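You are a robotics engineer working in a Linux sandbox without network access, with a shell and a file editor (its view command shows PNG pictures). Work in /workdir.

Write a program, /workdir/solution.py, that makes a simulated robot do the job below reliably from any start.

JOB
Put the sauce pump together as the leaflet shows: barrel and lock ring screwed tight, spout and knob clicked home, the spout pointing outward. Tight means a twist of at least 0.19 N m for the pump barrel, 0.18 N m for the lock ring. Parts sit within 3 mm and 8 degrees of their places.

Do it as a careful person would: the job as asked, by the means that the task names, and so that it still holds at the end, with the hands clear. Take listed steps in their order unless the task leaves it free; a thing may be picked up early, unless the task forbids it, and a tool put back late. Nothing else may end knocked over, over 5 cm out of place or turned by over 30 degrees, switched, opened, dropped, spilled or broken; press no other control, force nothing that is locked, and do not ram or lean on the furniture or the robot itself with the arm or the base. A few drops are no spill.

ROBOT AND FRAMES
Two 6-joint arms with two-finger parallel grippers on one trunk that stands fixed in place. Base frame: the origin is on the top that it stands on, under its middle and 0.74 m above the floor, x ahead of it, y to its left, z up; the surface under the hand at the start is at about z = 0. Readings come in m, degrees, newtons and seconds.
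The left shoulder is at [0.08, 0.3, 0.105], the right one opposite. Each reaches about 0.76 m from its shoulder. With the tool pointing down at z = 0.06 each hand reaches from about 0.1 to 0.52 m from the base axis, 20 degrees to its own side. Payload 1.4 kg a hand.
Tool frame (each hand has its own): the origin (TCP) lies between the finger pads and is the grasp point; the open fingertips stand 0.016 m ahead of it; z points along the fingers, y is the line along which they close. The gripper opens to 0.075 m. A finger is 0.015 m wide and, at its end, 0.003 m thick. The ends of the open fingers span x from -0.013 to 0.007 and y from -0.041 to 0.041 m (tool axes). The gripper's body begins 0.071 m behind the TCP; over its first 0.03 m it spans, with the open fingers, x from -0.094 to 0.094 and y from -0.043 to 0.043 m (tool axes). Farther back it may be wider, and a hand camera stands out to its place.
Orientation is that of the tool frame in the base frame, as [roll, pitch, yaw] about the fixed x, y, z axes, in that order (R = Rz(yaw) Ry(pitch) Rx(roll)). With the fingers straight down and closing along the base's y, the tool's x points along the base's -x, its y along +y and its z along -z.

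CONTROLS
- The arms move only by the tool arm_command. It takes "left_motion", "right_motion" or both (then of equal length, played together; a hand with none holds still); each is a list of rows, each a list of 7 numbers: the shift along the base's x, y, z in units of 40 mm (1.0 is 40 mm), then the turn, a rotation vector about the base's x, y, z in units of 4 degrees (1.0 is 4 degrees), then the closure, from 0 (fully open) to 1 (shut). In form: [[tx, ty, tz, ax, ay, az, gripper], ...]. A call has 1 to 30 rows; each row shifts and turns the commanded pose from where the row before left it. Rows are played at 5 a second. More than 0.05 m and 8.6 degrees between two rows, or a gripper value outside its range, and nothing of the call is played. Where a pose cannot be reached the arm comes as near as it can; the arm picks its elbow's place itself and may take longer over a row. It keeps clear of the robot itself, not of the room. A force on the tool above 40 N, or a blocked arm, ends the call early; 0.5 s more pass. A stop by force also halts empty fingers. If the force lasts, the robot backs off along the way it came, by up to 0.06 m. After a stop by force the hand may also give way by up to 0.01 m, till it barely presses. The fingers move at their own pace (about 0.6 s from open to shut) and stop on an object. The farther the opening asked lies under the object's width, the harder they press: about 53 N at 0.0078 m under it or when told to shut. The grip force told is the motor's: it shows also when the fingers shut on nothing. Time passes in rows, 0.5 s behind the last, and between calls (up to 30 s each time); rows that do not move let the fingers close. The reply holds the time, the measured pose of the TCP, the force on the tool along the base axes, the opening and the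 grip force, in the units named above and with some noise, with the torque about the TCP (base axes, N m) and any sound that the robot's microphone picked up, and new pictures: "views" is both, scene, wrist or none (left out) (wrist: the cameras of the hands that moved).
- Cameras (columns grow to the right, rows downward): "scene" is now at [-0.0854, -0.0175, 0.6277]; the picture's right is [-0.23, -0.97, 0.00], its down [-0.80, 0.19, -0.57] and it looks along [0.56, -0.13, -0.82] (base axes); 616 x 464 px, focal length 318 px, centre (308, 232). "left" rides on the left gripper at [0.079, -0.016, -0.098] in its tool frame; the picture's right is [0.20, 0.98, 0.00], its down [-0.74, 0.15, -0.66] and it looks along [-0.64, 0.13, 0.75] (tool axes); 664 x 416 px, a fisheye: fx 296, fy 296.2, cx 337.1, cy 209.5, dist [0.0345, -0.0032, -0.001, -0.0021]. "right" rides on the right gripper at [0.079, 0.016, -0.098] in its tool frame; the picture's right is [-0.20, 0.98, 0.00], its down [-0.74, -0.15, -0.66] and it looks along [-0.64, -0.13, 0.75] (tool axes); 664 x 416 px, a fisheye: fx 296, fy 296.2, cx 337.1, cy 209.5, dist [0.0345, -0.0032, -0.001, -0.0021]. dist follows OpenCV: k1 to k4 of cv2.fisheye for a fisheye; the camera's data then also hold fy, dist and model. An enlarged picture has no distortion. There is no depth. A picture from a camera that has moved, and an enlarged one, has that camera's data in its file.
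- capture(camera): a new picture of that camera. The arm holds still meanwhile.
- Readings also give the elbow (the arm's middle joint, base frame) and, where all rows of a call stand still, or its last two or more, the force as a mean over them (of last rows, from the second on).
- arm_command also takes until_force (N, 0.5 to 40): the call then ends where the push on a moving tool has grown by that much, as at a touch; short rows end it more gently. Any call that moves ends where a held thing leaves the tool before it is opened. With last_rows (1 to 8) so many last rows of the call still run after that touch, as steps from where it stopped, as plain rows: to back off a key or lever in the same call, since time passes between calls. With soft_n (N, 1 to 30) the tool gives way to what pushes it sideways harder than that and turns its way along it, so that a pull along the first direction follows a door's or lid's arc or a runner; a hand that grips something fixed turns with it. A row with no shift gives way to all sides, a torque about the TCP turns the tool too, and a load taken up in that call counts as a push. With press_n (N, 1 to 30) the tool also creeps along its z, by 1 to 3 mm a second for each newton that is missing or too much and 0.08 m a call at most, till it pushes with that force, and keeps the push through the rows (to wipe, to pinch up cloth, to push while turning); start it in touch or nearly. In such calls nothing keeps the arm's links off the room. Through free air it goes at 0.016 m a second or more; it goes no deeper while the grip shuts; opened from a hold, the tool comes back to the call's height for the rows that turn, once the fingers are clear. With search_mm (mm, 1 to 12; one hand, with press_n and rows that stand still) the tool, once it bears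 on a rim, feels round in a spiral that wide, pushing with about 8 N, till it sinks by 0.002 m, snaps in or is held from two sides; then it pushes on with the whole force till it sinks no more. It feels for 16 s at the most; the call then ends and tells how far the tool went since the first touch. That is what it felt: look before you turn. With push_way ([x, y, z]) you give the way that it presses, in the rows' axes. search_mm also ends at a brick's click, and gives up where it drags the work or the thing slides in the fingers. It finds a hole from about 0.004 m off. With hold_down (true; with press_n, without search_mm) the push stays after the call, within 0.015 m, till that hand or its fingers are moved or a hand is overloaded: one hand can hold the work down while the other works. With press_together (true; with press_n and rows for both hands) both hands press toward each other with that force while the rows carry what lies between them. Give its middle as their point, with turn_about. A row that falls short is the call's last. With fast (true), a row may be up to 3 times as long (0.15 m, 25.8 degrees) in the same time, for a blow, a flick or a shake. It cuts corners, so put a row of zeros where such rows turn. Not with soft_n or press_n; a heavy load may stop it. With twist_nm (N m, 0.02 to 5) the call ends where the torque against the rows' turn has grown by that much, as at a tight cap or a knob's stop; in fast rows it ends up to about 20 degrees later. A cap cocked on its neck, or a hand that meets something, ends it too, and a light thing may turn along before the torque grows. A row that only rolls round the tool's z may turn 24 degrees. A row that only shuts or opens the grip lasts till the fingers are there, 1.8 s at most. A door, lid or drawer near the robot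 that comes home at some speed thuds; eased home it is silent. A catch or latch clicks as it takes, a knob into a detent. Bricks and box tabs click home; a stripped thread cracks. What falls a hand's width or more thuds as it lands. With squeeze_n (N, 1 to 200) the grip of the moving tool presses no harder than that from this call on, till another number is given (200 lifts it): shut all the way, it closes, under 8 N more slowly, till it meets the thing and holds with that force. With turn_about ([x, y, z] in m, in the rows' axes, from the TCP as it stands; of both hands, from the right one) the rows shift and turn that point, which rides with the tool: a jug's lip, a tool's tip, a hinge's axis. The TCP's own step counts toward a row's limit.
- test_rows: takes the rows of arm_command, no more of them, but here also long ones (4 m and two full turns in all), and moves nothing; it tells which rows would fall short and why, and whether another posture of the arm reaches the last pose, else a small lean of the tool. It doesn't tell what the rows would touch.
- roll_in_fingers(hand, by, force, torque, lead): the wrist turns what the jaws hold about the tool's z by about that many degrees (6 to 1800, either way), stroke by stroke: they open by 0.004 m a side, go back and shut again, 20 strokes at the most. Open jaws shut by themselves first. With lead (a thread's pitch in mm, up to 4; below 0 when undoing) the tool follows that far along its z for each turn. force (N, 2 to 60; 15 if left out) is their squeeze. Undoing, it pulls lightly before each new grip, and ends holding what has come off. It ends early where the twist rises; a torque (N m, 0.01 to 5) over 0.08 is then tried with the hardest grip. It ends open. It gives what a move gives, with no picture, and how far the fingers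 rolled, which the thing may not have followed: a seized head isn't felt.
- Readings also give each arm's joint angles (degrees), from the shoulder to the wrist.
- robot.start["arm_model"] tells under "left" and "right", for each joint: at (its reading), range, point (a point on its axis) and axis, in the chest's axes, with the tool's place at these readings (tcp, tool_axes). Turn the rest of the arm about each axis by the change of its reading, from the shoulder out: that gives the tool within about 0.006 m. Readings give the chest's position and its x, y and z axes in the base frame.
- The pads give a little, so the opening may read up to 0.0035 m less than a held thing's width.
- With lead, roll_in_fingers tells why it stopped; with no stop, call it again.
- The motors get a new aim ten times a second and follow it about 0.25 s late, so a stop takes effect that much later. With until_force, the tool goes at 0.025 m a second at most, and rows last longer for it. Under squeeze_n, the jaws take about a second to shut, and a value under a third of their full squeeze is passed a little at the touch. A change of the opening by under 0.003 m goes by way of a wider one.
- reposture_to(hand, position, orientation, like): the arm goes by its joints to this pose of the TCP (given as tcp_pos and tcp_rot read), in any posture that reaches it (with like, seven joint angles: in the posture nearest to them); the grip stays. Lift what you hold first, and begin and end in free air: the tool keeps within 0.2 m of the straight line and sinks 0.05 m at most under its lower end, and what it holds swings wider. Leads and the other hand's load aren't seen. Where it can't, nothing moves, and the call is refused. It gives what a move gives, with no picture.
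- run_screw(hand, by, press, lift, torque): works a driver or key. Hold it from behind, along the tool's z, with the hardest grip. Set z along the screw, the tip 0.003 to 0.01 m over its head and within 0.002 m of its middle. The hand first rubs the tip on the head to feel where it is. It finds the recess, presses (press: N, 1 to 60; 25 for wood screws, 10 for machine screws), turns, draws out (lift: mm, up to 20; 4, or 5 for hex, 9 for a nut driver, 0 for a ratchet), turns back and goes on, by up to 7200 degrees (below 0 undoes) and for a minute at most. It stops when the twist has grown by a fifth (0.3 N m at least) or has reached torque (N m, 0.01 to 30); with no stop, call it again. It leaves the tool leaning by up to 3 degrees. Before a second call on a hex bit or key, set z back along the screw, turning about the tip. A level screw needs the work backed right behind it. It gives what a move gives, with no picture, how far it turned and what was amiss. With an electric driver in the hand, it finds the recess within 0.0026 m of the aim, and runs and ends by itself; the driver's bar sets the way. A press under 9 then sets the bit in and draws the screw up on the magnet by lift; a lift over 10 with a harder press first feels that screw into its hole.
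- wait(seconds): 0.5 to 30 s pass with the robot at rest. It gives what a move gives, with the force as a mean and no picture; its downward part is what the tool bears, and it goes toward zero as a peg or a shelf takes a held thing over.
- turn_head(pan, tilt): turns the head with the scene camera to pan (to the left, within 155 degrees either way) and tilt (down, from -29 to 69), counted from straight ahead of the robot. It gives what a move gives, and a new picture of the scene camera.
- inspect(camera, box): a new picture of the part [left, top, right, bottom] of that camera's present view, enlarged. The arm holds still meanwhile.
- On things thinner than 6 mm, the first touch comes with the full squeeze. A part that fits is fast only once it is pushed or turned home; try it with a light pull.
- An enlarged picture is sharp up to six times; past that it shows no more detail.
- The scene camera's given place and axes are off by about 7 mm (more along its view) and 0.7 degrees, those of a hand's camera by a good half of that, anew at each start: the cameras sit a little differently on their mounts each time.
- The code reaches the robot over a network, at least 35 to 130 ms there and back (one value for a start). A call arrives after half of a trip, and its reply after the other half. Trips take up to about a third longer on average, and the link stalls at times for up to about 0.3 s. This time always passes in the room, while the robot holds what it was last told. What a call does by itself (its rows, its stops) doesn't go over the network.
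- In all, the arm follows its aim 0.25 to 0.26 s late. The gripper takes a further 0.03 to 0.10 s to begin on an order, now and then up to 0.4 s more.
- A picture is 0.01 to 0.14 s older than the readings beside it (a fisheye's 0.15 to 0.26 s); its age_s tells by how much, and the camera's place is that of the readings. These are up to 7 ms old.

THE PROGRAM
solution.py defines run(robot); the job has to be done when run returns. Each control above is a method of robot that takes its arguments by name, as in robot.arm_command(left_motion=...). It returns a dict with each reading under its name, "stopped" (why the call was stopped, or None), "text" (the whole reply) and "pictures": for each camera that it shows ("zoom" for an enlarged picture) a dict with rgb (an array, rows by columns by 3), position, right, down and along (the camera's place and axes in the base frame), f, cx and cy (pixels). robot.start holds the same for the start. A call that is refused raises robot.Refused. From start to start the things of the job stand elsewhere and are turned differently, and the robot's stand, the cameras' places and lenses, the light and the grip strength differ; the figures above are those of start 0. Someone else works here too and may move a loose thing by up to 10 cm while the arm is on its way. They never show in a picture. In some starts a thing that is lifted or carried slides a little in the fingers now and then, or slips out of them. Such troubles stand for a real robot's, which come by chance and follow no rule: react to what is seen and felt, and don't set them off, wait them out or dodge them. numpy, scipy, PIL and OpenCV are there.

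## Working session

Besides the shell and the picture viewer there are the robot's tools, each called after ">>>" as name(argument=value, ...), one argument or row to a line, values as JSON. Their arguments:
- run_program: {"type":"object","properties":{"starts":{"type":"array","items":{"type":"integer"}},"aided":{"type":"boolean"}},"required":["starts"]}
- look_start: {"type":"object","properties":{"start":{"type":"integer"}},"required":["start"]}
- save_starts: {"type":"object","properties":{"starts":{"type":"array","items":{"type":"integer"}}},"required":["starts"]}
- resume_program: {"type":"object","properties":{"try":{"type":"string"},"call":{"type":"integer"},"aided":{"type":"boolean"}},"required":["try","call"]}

Start 0 reads:
clock: 0.0
left_tcp_pos: [0.3981, 0.2978, 0.1305]
left_tcp_rot: [-179.8, 0.0, -179.9]
left_force: [-0.6, -0.5, 0.3]
left_moment: [0.0, -0.03, 0.0]
left_width: 0.0751
left_grasp_force: 0.0
left_joint angles: [0.2, 24.9, 0.0, 72.8, 82.2, 89.8, 0.3]
left_elbow: [0.1915, 0.3013, 0.3423]
right_tcp_pos: [0.4, -0.2974, 0.1306]
right_tcp_rot: [179.8, 0.4, 179.7]
right_force: [-0.6, -0.4, -0.7]
right_moment: [0.03, 0.0, -0.05]
right_width: 0.0751
right_grasp_force: 0.0
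right_joint angles: [0.2, 24.9, 0.0, 72.7, 81.9, 89.8, 0.6]
right_elbow: [0.1937, -0.2997, 0.345]
chest position: [-0.0001, 0.0002, 0.1049]
chest axes: [[1.0, 0.0, 0.0], [0.0, 1.0, 0.0], [0.0, 0.0, 1.0]]
head pan, tilt: [-13.2, 55.2]
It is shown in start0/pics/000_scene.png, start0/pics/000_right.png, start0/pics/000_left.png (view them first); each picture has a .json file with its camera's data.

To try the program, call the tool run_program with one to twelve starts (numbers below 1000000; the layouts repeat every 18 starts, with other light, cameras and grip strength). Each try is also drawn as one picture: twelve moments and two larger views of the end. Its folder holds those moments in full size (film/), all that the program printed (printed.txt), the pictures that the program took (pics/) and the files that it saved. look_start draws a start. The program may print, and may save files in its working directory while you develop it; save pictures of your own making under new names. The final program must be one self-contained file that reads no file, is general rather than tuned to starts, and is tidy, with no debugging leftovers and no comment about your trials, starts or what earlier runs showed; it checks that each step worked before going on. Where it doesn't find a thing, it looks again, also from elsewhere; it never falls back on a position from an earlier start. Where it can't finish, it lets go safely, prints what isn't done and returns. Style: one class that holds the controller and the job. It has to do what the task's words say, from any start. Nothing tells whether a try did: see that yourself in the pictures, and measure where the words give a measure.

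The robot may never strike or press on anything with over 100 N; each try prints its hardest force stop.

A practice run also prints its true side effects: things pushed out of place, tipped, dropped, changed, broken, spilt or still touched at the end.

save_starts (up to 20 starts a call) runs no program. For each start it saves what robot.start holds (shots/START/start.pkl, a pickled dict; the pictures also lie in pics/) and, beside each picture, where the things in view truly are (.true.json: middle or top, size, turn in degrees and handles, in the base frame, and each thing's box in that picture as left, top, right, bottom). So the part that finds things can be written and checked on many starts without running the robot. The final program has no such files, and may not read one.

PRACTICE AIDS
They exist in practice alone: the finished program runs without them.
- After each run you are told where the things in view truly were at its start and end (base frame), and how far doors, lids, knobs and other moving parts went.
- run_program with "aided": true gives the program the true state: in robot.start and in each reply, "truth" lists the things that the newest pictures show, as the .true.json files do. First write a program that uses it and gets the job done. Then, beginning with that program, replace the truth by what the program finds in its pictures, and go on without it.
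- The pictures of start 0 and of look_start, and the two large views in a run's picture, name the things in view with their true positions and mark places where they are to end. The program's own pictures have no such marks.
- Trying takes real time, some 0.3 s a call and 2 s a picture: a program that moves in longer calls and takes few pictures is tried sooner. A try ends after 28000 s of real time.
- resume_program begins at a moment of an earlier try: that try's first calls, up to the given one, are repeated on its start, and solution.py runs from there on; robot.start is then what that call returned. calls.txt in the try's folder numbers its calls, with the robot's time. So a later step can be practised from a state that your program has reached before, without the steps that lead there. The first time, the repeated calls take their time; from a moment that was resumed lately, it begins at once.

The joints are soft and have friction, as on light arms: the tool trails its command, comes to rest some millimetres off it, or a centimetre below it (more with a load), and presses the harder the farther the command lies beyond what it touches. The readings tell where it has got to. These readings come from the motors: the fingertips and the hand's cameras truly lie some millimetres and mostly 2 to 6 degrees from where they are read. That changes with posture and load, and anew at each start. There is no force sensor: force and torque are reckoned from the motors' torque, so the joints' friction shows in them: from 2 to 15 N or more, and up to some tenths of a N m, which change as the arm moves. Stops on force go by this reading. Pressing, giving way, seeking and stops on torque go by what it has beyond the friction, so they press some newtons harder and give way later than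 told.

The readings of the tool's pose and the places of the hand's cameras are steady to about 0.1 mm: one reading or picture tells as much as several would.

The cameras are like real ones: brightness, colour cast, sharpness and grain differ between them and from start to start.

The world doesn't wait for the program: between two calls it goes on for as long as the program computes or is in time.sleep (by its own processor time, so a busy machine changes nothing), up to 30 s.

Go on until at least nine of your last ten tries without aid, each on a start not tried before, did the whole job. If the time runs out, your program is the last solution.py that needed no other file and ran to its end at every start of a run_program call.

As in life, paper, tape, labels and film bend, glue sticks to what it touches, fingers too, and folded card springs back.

```bash
cd /workdir; ls -laR . | head -50; for f in start0/pics/*.json; do echo $f; cat $f; echo; done; nproc; free -g; python3 -V
```

```text
.:
total 16
drwxr-xr-x  4 agent agent 4096 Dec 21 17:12 .
drwxr-xr-x 22 root  root  4096 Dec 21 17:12 ..
drwxr-xr-x  2 agent agent 4096 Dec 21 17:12 pics
drwxr-xr-x  3 agent agent 4096 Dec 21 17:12 start0

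./pics:
total 8
drwxr-xr-x 2 agent agent 4096 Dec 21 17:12 .
drwxr-xr-x 4 agent agent 4096 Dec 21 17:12 ..

./start0:
total 12
drwxr-xr-x 3 agent agent 4096 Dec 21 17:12 .
drwxr-xr-x 4 agent agent 4096 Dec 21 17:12 ..
drwxr-xr-x 2 agent agent 4096 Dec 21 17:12 pics

./start0/pics:
total 1124
drwxr-xr-x 2 agent agent   4096 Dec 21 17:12 .
drwxr-xr-x 3 agent agent   4096 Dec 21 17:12 ..
-rw-r--r-- 1 agent agent    274 Jan  1  1970 000_left.json
-rw-r--r-- 1 agent agent 346073 Jan  1  1970 000_left.png
-rw-r--r-- 1 agent agent    276 Jan  1  1970 000_right.json
-rw-r--r-- 1 agent agent 351678 Jan  1  1970 000_right.png
-rw-r--r-- 1 agent agent    200 Jan  1  1970 000_scene.json
-rw-r--r-- 1 agent agent 426170 Jan  1  1970 000_scene.png
start0/pics/000_left.json
{"position": [0.3185, 0.2814, 0.2284], "right": [-0.2039, 0.9789, -0.004], "down": [0.7374, 0.1562, 0.6572], "along": [0.644, 0.1311, -0.7537], "f": 296.0, "cx": 337.1, "cy": 209.5, "fy": 296.2, "dist": [0.0345, -0.0032, -0.001, -0.0021], "model": "fisheye", "age_s": 0.217}
start0/pics/000_right.json
{"position": [0.3207, -0.2821, 0.2273], "right": [0.2084, 0.978, 0.0054], "down": [0.7319, -0.1597, 0.6624], "along": [0.6486, -0.1342, -0.7491], "f": 296.0, "cx": 337.1, "cy": 209.5, "fy": 296.2, "dist": [0.0345, -0.0032, -0.001, -0.0021], "model": "fisheye", "age_s": 0.212}
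start0/pics/000_scene.json
{"position": [-0.0854, -0.0175, 0.6277], "right": [-0.2284, -0.9736, 0.0], "down": [-0.7992, 0.1875, -0.571], "along": [0.5559, -0.1304, -0.8209], "f": 318.4, "cx": 308.0, "cy": 232.0, "age_s": 0.055}
2
               total        used        free      shared  buff/cache   available
Mem:               3           0           3           0           0           3
Swap:              0           0           0
Python 3.13.15
```

View /workdir/start0/pics/000_scene.png

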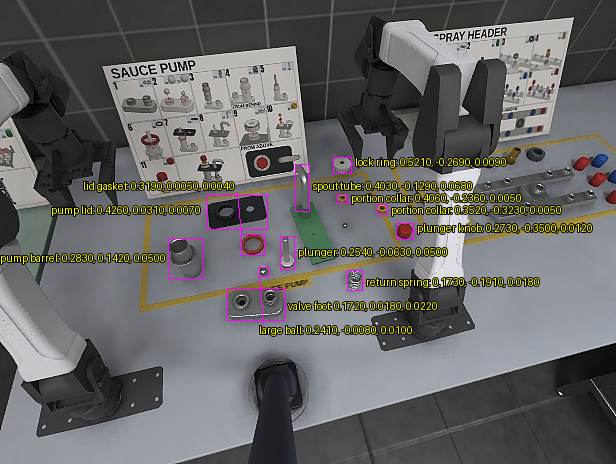

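View /workdir/start0/pics/000_right.png

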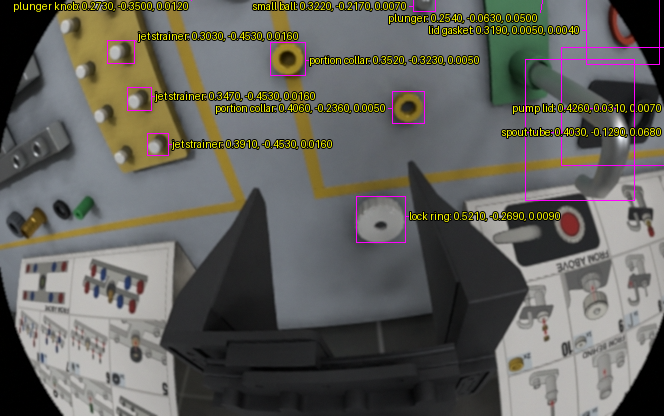

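View /workdir/start0/pics/000_left.png

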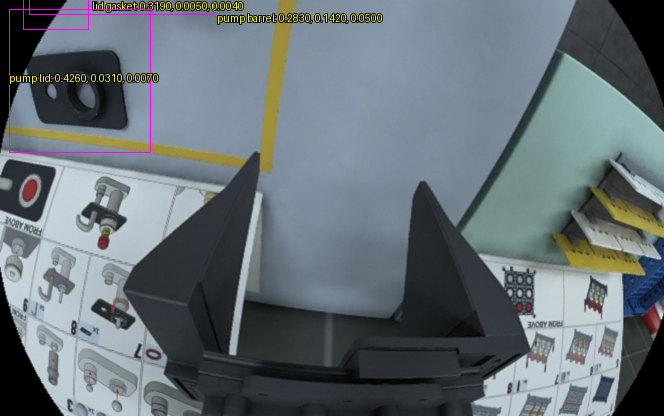

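>>> save_starts(
  starts=[0,1,2,3,4,5,6,7,8,9,10,11,12,13,14,15,16,17],
)

```text
shots/0: start.pkl, pics/000_scene.true.json, pics/000_right.true.json, pics/000_left.true.json
shots/1: start.pkl, pics/000_scene.true.json, pics/000_right.true.json, pics/000_left.true.json
shots/2: start.pkl, pics/000_scene.true.json, pics/000_right.true.json, pics/000_left.true.json
shots/3: start.pkl, pics/000_scene.true.json, pics/000_right.true.json, pics/000_left.true.json
shots/4: start.pkl, pics/000_scene.true.json, pics/000_right.true.json, pics/000_left.true.json
shots/5: start.pkl, pics/000_scene.true.json, pics/000_right.true.json, pics/000_left.true.json
shots/6: start.pkl, pics/000_scene.true.json, pics/000_right.true.json, pics/000_left.true.json
shots/7: start.pkl, pics/000_scene.true.json, pics/000_right.true.json, pics/000_left.true.json
shots/8: start.pkl, pics/000_scene.true.json, pics/000_right.true.json, pics/000_left.true.json
shots/9: start.pkl, pics/000_scene.true.json, pics/000_right.true.json, pics/000_left.true.json
shots/10: start.pkl, pics/000_scene.true.json, pics/000_right.true.json, pics/000_left.true.json
shots/11: start.pkl, pics/000_scene.true.json, pics/000_right.true.json, pics/000_left.true.json
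shots/12: start.pkl, pics/000_scene.true.json, pics/000_right.true.json, pics/000_left.true.json
shots/13: start.pkl, pics/000_scene.true.json, pics/000_right.true.json, pics/000_left.true.json
shots/14: start.pkl, pics/000_scene.true.json, pics/000_right.true.json, pics/000_left.true.json
shots/15: start.pkl, pics/000_scene.true.json, pics/000_right.true.json, pics/000_left.true.json
shots/16: start.pkl, pics/000_scene.true.json, pics/000_right.true.json, pics/000_left.true.json
shots/17: start.pkl, pics/000_scene.true.json, pics/000_right.true.json, pics/000_left.true.json
```

```bash
cd /workdir; cat > solution.py <<'EOF'
import numpy as np, pickle
from PIL import Image
def run(robot):
    s = robot.start
    print(s.keys())
    print(s['text'])
    print(s['arm_model'])
    print([m for m in dir(robot) if not m.startswith('_')])
    def z(name, box, cam='scene'):
        r = robot.inspect(camera=cam, box=box)
        p = r['pictures']['zoom']
        print(name, p['rgb'].shape, {k:v for k,v in p.items() if k!='rgb'})
        print(r['text'])
    z('all',[100,40,310,205])
    for j,(y0,y1) in enumerate([(62,122),(100,165),(140,205)]):
        for i,(x0,x1) in enumerate([(105,195),(165,255),(220,310)]):
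            z(f'l{j}{i}',[x0,y0,x1,y1])
    z('parts1',[160,190,300,330])
    z('parts2',[270,150,420,300])
    z('foot',[215,260,305,330])
    z('barrel',[145,225,225,290])
    z('lid',[200,185,280,260])
EOF
```

```text
(no output)
```

>>> run_program(
  starts=[0],
  aided=true,
)

```text
start 0: the program ran to its end; ended at 2 s after 15 calls; force stops 0; side effects: none; picture: runs/002_start0/film.png
truly, at the start (base frame, m): valve foot middle [0.172, 0.018, 0.022], turned -99.0 degrees; large ball middle [0.241, -0.008, 0.01], turned -103.0 degrees; small ball middle [0.322, -0.217, 0.007], turned 2.0 degrees; return spring middle [0.173, -0.191, 0.018], turned -171.0 degrees; plunger middle [0.254, -0.063, 0.05], turned -151.0 degrees; lid gasket middle [0.319, 0.005, 0.004], turned 174.0 degrees; pump lid middle [0.426, 0.031, 0.007], turned -89.0 degrees; portion collar middle [0.406, -0.236, 0.005], turned -87.0 degrees; portion collar middle [0.352, -0.323, 0.005], turned 129.0 degrees; pump barrel middle [0.283, 0.142, 0.05], turned 43.0 degrees; spout tube middle [0.403, -0.129, 0.068], turned 6.0 degrees; lock ring middle [0.521, -0.269, 0.009], turned 26.0 degrees; plunger knob middle [0.273, -0.35, 0.012], turned 17.0 degrees; jet strainer middle [0.391, -0.453, 0.016], turned 90.0 degrees; jet strainer middle [0.347, -0.453, 0.016], turned 90.0 degrees; jet strainer middle [0.303, -0.453, 0.016], turned 90.0 degrees
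truly, at the end (base frame, m): valve foot middle [0.172, 0.018, 0.022], turned -99.0 degrees; large ball middle [0.241, -0.008, 0.01], turned -103.0 degrees; small ball middle [0.322, -0.217, 0.007], turned 2.0 degrees; return spring middle [0.173, -0.191, 0.018], turned -171.0 degrees; plunger middle [0.254, -0.063, 0.05], turned -151.0 degrees; lid gasket middle [0.319, 0.005, 0.004], turned 174.0 degrees; pump lid middle [0.426, 0.031, 0.007], turned -89.0 degrees; portion collar middle [0.406, -0.236, 0.005], turned -87.0 degrees; portion collar middle [0.352, -0.323, 0.005], turned 129.0 degrees; pump barrel middle [0.283, 0.142, 0.05], turned 43.0 degrees; spout tube middle [0.403, -0.129, 0.068], turned 6.0 degrees; lock ring middle [0.521, -0.269, 0.009], turned 26.0 degrees; plunger knob middle [0.273, -0.35, 0.012], turned 17.0 degrees; jet strainer middle [0.391, -0.453, 0.016], turned 90.0 degrees; jet strainer middle [0.347, -0.453, 0.016], turned 90.0 degrees; jet strainer middle [0.303, -0.453, 0.016], turned 90.0 degrees
'cy': 913.0, 'age_s': 0.024}
6.84 times; it has an f, cx and cy of its own
l20 (464, 616, 3) {'position': array([-0.0854, -0.0175,  0.6277]), 'right': array([-0.2284, -0.9736,  0.    ]), 'down': array([-0.7992,  0.1875, -0.571 ]), 'along': array([ 0.5559, -0.1304, -0.8209]), 'f': 2179.1, 'cx': 1389.4, 'cy': 639.2, 'age_s': 0.03}
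6.84 times; it has an f, cx and cy of its own
l21 (464, 616, 3) {'position': array([-0.0854, -0.0175,  0.6277]), 'right': array([-0.2284, -0.9736,  0.    ]), 'down': array([-0.7992,  0.1875, -0.571 ]), 'along': array([ 0.5559, -0.1304, -0.8209]), 'f': 2179.1, 'cx': 978.8, 'cy': 639.2, 'age_s': 0.026}
6.84 times; it has an f, cx and cy of its own
l22 (464, 616, 3) {'position': array([-0.0854, -0.0175,  0.6277]), 'right': array([-0.2284, -0.9736,  0.    ]), 'down': array([-0.7992,  0.1875, -0.571 ]), 'along': array([ 0.5559, -0.1304, -0.8209]), 'f': 2179.1, 'cx': 602.3, 'cy': 639.2, 'age_s': 0.046}
6.84 times; it has an f, cx and cy of its own
parts1 (464, 616, 3) {'position': array([-0.0854, -0.0175,  0.6277]), 'right': array([-0.2284, -0.9736,  0.    ]), 'down': array([-0.7992,  0.1875, -0.571 ]), 'along': array([ 0.5559, -0.1304, -0.8209]), 'f': 1055.2, 'cx': 566.5, 'cy': 139.2, 'age_s': 0.046}
3.31 times; it has an f, cx and cy of its own
parts2 (464, 616, 3) {'position': array([-0.0854, -0.0175,  0.6277]), 'right': array([-0.2284, -0.9736,  0.    ]), 'down': array([-0.7992,  0.1875, -0.571 ]), 'along': array([ 0.5559, -0.1304, -0.8209]), 'f': 984.8, 'cx': 193.5, 'cy': 253.7, 'age_s': 0.032}
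3.09 times; it has an f, cx and cy of its own
foot (464, 616, 3) {'position': array([-0.0854, -0.0175,  0.6277]), 'right': array([-0.2284, -0.9736,  0.    ]), 'down': array([-0.7992,  0.1875, -0.571 ]), 'along': array([ 0.5559, -0.1304, -0.8209]), 'f': 2110.4, 'cx': 626.2, 'cy': -185.6, 'age_s': 0.028}
6.63 times; it has an f, cx and cy of its own
barrel (464, 616, 3) {'position': array([-0.0854, -0.0175,  0.6277]), 'right': array([-0.2284, -0.9736,  0.    ]), 'down': array([-0.7992,  0.1875, -0.571 ]), 'along': array([ 0.5559, -0.1304, -0.8209]), 'f': 2272.7, 'cx': 1186.0, 'cy': 50.0, 'age_s': 0.034}
7.14 times; it has an f, cx and cy of its own
lid (464, 616, 3) {'position': array([-0.0854, -0.0175,  0.6277]), 'right': array([-0.2284, -0.9736,  0.    ]), 'down': array([-0.7992,  0.1875, -0.571 ]), 'along': array([ 0.5559, -0.1304, -0.8209]), 'f': 1969.7, 'cx': 728.7, 'cy': 290.8, 'age_s': 0.03}
6.19 times; it has an f, cx and cy of its own
```

```bash
cd /workdir; ls -R runs/002_start0; head -c 6000 runs/002_start0/printed.txt; echo; cat shots/0/pics/000_scene.true.json
```

```text
runs/002_start0:
calls.txt
film
film.png
pics
printed.txt
solution.py

runs/002_start0/film:
00_0s.png
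01_0s.png
02_0s.png
03_0s.png
04_0s.png
05_0s.png
06_2s.png
07_2s.png
08_2s.png
09_2s.png
10_2s.png
11_2s.png

runs/002_start0/pics:
000_left.json
000_left.png
000_right.json
000_right.png
000_scene.json
000_scene.png
001_zoom.json
001_zoom.png
002_zoom.json
002_zoom.png
003_zoom.json
003_zoom.png
004_zoom.json
004_zoom.png
005_zoom.json
005_zoom.png
006_zoom.json
006_zoom.png
007_zoom.json
007_zoom.png
008_zoom.json
008_zoom.png
009_zoom.json
009_zoom.png
010_zoom.json
010_zoom.png
011_zoom.json
011_zoom.png
012_zoom.json
012_zoom.png
013_zoom.json
013_zoom.png
014_zoom.json
014_zoom.png
015_zoom.json
015_zoom.png
dict_keys(['stopped', 'text', 'clock', 'left_tcp_pos', 'left_tcp_rot', 'left_force', 'left_moment', 'left_width', 'left_grasp_force', 'left_joint angles', 'left_elbow', 'right_tcp_pos', 'right_tcp_rot', 'right_force', 'right_moment', 'right_width', 'right_grasp_force', 'right_joint angles', 'right_elbow', 'chest position', 'chest axes', 'head pan, tilt', 'truth', 'pictures', 'arm_model'])
clock: 0.0
left_tcp_pos: [0.3981, 0.2978, 0.1305]
left_tcp_rot: [-179.8, 0.0, -179.9]
left_force: [-0.6, -0.5, 0.3]
left_moment: [0.0, -0.03, 0.0]
left_width: 0.0751
left_grasp_force: 0.0
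left_joint angles: [0.2, 24.9, 0.0, 72.8, 82.2, 89.8, 0.3]
left_elbow: [0.1915, 0.3013, 0.3423]
right_tcp_pos: [0.4, -0.2974, 0.1306]
right_tcp_rot: [179.8, 0.4, 179.7]
right_force: [-0.6, -0.4, -0.7]
right_moment: [0.03, 0.0, -0.05]
right_width: 0.0751
right_grasp_force: 0.0
right_joint angles: [0.2, 24.9, 0.0, 72.7, 81.9, 89.8, 0.6]
right_elbow: [0.1937, -0.2997, 0.345]
chest position: [-0.0001, 0.0002, 0.1049]
chest axes: [[1.0, 0.0, 0.0], [0.0, 1.0, 0.0], [0.0, 0.0, 1.0]]
head pan, tilt: [-13.2, 55.2]
{'left': {'at': [0.25, 24.92, 0.0, 72.83, 82.24, 89.81, 0.32], 'range': [[-148.0, 173.0], [-88.0, 118.0], [0.0, 0.0], [2.0, 175.0], [-88.0, 88.0], [2.0, 178.0], [-118.0, 118.0]], 'point': [[0.06, 0.3, -0.0409], [0.08, 0.2999, 0.0], [0.08, 0.2999, 0.0], [0.1912, 0.2994, 0.2395], [0.4421, 0.2983, 0.2659], [0.4816, 0.2982, 0.1919], [0.4421, 0.2982, 0.1566]], 'axis': [[0.0, 0.0, -1.0], [0.0043, 1.0, 0.0], [0.0, 0.0, 0.0], [0.0043, 1.0, 0.0], [0.0043, 1.0, 0.0], [1.0, -0.0043, 0.0003], [-0.0003, 0.0034, 1.0]], 'slides': [False, False, False, False, False, False, False], 'tcp': [0.3981, 0.2977, 0.0256], 'tool_axes': [[-1.0, -0.0012, -0.0003], [-0.0012, 1.0, -0.0034], [0.0003, -0.0034, -1.0]]}, 'right': {'at': [0.23, 24.94, 0.0, 72.74, 81.89, 89.76, 0.55], 'range': [[-148.0, 173.0], [-88.0, 118.0], [0.0, 0.0], [2.0, 175.0], [-88.0, 88.0], [2.0, 178.0], [-118.0, 118.0]], 'point': [[0.06, -0.3, -0.0409], [0.08, -0.2999, 0.0], [0.08, -0.2999, 0.0], [0.1913, -0.2994, 0.2394], [0.4422, -0.2984, 0.2661], [0.4822, -0.2983, 0.1924], [0.443, -0.2983, 0.1568]], 'axis': [[0.0, 0.0, 1.0], [-0.004, 1.0, 0.0], [0.0, 0.0, 0.0], [-0.004, 1.0, 0.0], [-0.004, 1.0, 0.0], [-1.0, -0.004, -0.0073], [0.0073, 0.0041, -1.0]], 'slides': [False, False, False, False, False, False, False], 'tcp': [0.3999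, -0.2975, 0.0255], 'tool_axes': [[-1.0, 0.0056, -0.0073], [0.0056, 1.0, 0.0042], [0.0073, 0.0041, -1.0]]}}
['Refused', 'start']
all (464, 616, 3) {'position': array([-0.0854, -0.0175,  0.6277]), 'right': array([-0.2284, -0.9736,  0.    ]), 'down': array([-0.7992,  0.1875, -0.571 ]), 'along': array([ 0.5559, -0.1304, -0.8209]), 'f': 895.3, 'cx': 597.6, 'cy': 539.9, 'age_s': 0.044}
2.81 times; it has an f, cx and cy of its own
l00 (464, 616, 3) {'position': array([-0.0854, -0.0175,  0.6277]), 'right': array([-0.2284, -0.9736,  0.    ]), 'down': array([-0.7992,  0.1875, -0.571 ]), 'along': array([ 0.5559, -0.1304, -0.8209]), 'f': 2179.1, 'cx': 1389.4, 'cy': 1190.2, 'age_s': 0.047}
6.84 times; it has an f, cx and cy of its own
l01 (464, 616, 3) {'position': array([-0.0854, -0.0175,  0.6277]), 'right': array([-0.2284, -0.9736,  0.    ]), 'down': array([-0.7992,  0.1875, -0.571 ]), 'along': array([ 0.5559, -0.1304, -0.8209]), 'f': 2179.1, 'cx': 978.8, 'cy': 1190.2, 'age_s': 0.047}
6.84 times; it has an f, cx and cy of its own
l02 (464, 616, 3) {'position': array([-0.0854, -0.0175,  0.6277]), 'right': array([-0.2284, -0.9736,  0.    ]), 'down': array([-0.7992,  0.1875, -0.571 ]), 'along': array([ 0.5559, -0.1304, -0.8209]), 'f': 2179.1, 'cx': 602.3, 'cy': 1190.2, 'age_s': 0.023}
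6.84 times; it has an f, cx and cy of its own
l10 (464, 616, 3) {'position': array([-0.0854, -0.0175,  0.6277]), 'right': array([-0.2284, -0.9736,  0.    ]), 'down': array([-0.7992,  0.1875, -0.571 ]), 'along': array([ 0.5559, -0.1304, -0.8209]), 'f': 2179.1, 'cx': 1389.4, 'cy': 913.0, 'age_s': 0.052}
6.84 times; it has an f, cx and cy of its own
l11 (464, 616, 3) {'position': array([-0.0854, -0.0175,  0.6277]), 'right': array([-0.2284, -0.9736,  0.    ]), 'down': array([-0.7992,  0.1875, -0.571 ]), 'along': array([ 0.5559, -0.1304, -0.8209]), 'f': 2179.1, 'cx': 978.8, 'cy': 913.0, 'age_s': 0.038}
6.84 times; it has an f, cx and cy of its own
l12 (464, 616, 3) {'position': array([-0.0854, -0.0175,  0.6277]), 'right': array([-0.2284, -0.9736,  0.    ]), 'down': array([-0.7992,  0.1875, -0.571 ]), 'along': array([ 0.5559, -0.1304, -0.8209]), 'f': 2179.1, 'cx': 602.3, 'cy': 913.0, 'age_s': 0.024}
6.84 times; it has an f, cx and cy of its own
l20 (464, 616, 3) {'position': array([-0.0854, -0.0175,  0.6277]), 'right': array([-0.2284, -0.9736,  0.    ]), 'down': array([-0.7992,  0.1875, -0.571 ]), 'along': array([ 0.5559, -0.1304, -0.8209]), 'f': 2179.1, 'cx': 1389.4, 'cy': 639.2, 'age_s': 0.03}
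6.84 times; it has an f, cx and cy of its own
l21 (464, 616, 3) {'position': array([-0.0854, -0.0175,  0.6277]), 'right': array([-0.2284, -0.9736,  0.    ]), 'down': array([-0.7992,  0.1875, -0.571 ]), 'along': array([ 0.5559, -0.1304, -0.8209]), 'f': 2179.1, 'cx': 978.8, 'cy': 639.2, 'age_s': 0.026}
6.84 times; it has an f, cx and cy of its own
l22 (464, 616, 3) {'position': array([-0.0854, -0.0175,  0.6277]), 'right': array([-0.2284, -0.9736,  0.    ]), 'down': array([-0.7992,  0.1875, -0.571 ]), 'along': array([ 0.5559, -0.1304, -0.8209]), 'f': 2179.1, 'cx': 602.3, 'cy': 639.2, 'age_s': 0.046}
6.84 times; it has an f, cx and cy of its own
parts1 (464, 616, 3) {'position': array([-0.0854, -0.0175,  0.6277]), 'right': array([-0.2284, -0.9736,  0.    ]), 'down': array([-0.7992,  0.1875, -0.571 ]), 'along': array([ 0.5559, -0.1304, -0.8209]), 'f': 1055.2, 'cx': 566.5, 'cy': 139.2, 'age_s': 0.046}
3.31 times; it has an f, cx and cy of its own
parts2 (464, 616, 3) {'position': array([-0.0854, -0.0175,  0.6277]), 'right': array([-0.2284, -0.9736,  0.    ]), 'down': array([-0.7992,  0.1875, -0.571 ]), 'al
{"time_s": 0.0, "things": [{"name": "valve foot", "centre": [0.172, 0.018, 0.022], "size": [0.112, 0.056, 0.044], "yaw": -99.0, "tilt": 0, "foot_top_z": [0.0, 0.044], "box": [227, 288, 284, 320]}, {"name": "large ball", "centre": [0.241, -0.008, 0.01], "size": [0.019, 0.019, 0.019], "yaw": -103.0, "tilt": 0, "foot_top_z": [0.0, 0.019], "box": [259, 267, 268, 276]}, {"name": "small ball", "centre": [0.322, -0.217, 0.007], "size": [0.013, 0.013, 0.013], "yaw": 2.0, "tilt": 0, "foot_top_z": [0.0, 0.013]}, {"name": "return spring", "centre": [0.173, -0.191, 0.018], "size": [0.029, 0.029, 0.036], "yaw": -171.0, "tilt": 0, "foot_top_z": [0.0, 0.036], "box": [347, 270, 362, 290]},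 {"name": "plunger", "centre": [0.254, -0.063, 0.05], "size": [0.03, 0.03, 0.099], "yaw": -151.0, "tilt": 0, "foot_top_z": [0.0, 0.099], "box": [280, 236, 294, 269]}, {"name": "lid gasket", "centre": [0.319, 0.005, 0.004], "size": [0.052, 0.052, 0.008], "yaw": 174.0, "tilt": 0, "foot_top_z": [0.0, 0.008], "box": [241, 234, 264, 255]}, {"name": "pump lid", "centre": [0.426, 0.031, 0.007], "size": [0.14, 0.08, 0.014], "yaw": -89.0, "tilt": 0, "foot_top_z": [0.0, 0.014], "box": [207, 195, 267, 229]}, {"name": "portion collar", "centre": [0.406, -0.236, 0.005], "size": [0.024, 0.024, 0.01], "yaw": -87.0, "tilt": 0, "foot_top_z": [0.0, 0.01], "box": [337, 194, 347, 203]}, {"name": "portion collar", "centre": [0.352, -0.323, 0.005], "size": [0.024, 0.024, 0.01], "yaw": 129.0, "tilt": 0, "foot_top_z": [0.0, 0.01], "box": [377, 204, 387, 214]}, {"name": "pump barrel", "centre": [0.283, 0.142, 0.05], "size": [0.05, 0.05, 0.1], "yaw": 43.0, "tilt": 0, "foot_top_z": [0.0, 0.1], "box": [168, 238, 202, 278]}, {"name": "spout tube", "centre": [0.403, -0.129, 0.068], "size": [0.07, 0.018, 0.129], "yaw": 6.0, "tilt": 2, "foot_top_z": [0.002, 0.134], "box": [295, 164, 309, 211]}, {"name": "lock ring", "centre": [0.521, -0.269, 0.009], "size": [0.05, 0.05, 0.019], "yaw": 26.0, "tilt": 0, "foot_top_z": [0.0, 0.019], "box": [333, 157, 351, 173]}, {"name": "plunger knob", "centre": [0.273, -0.35, 0.012], "size": [0.034, 0.034, 0.023], "yaw": 17.0, "tilt": 0, "foot_top_z": [0.0, 0.023], "box": [396, 223, 413, 239]}, {"name": "jet strainer", "centre": [0.391, -0.453, 0.016], "size": [0.012, 0.012, 0.024], "yaw": 90.0, "tilt": 0, "foot_top_z": [0.004, 0.028]}, {"name": "jet strainer", "centre": [0.347, -0.453, 0.016], "size": [0.012, 0.012, 0.024], "yaw": 90.0, "tilt": 0, "foot_top_z": [0.004,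 0.028]}, {"name": "jet strainer", "centre": [0.303, -0.453, 0.016], "size": [0.012, 0.012, 0.024], "yaw": 90.0, "tilt": 0, "foot_top_z": [0.004, 0.028]}]}
```

View /workdir/runs/002_start0/pics/001_zoom.png

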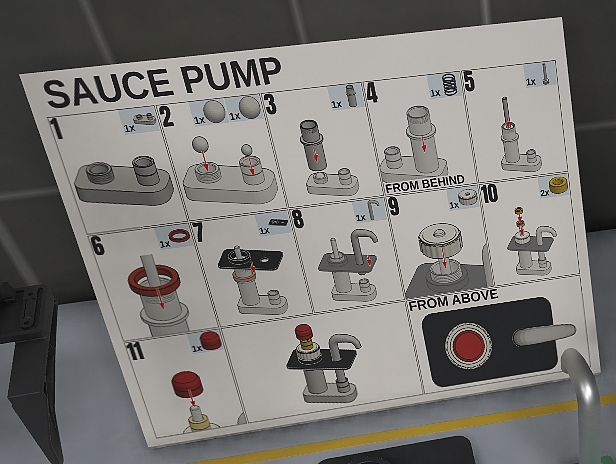

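```bash
cd /workdir; mkdir -p tmp; cat > tools.py <<'EOF'
import sys, numpy as np
from PIL import Image, ImageDraw
def montage(files, out, cols=3, scale=1.0, labels=True):
    ims=[Image.open(f).convert('RGB') if isinstance(f,str) else Image.fromarray(f) for f in files]
    if scale!=1: ims=[i.resize((int(i.width*scale),int(i.height*scale)),Image.LANCZOS) for i in ims]
    w=max(i.width for i in ims);h=max(i.height for i in ims)
    rows=(len(ims)+cols-1)//cols
    M=Image.new('RGB',(w*cols,h*rows))
    for k,i in enumerate(ims):
        if labels and isinstance(files[k],str):
            d=ImageDraw.Draw(i); d.text((3,3),'/'.join(files[k].split('/')[-3:]),fill=(255,255,0))
        M.paste(i,((k%cols)*w,(k//cols)*h))
    M.save(out)
if __name__=='__main__':
    montage(sys.argv[4:],sys.argv[1],int(sys.argv[2]),float(sys.argv[3]))
EOF
python3 tools.py tmp/a.png 3 1 runs/002_start0/pics/00[2-9]_zoom.png runs/002_start0/pics/010_zoom.png; python3 tools.py tmp/b.png 3 1 runs/002_start0/pics/01[1-5]_zoom.png
```

```text
(no output)
```

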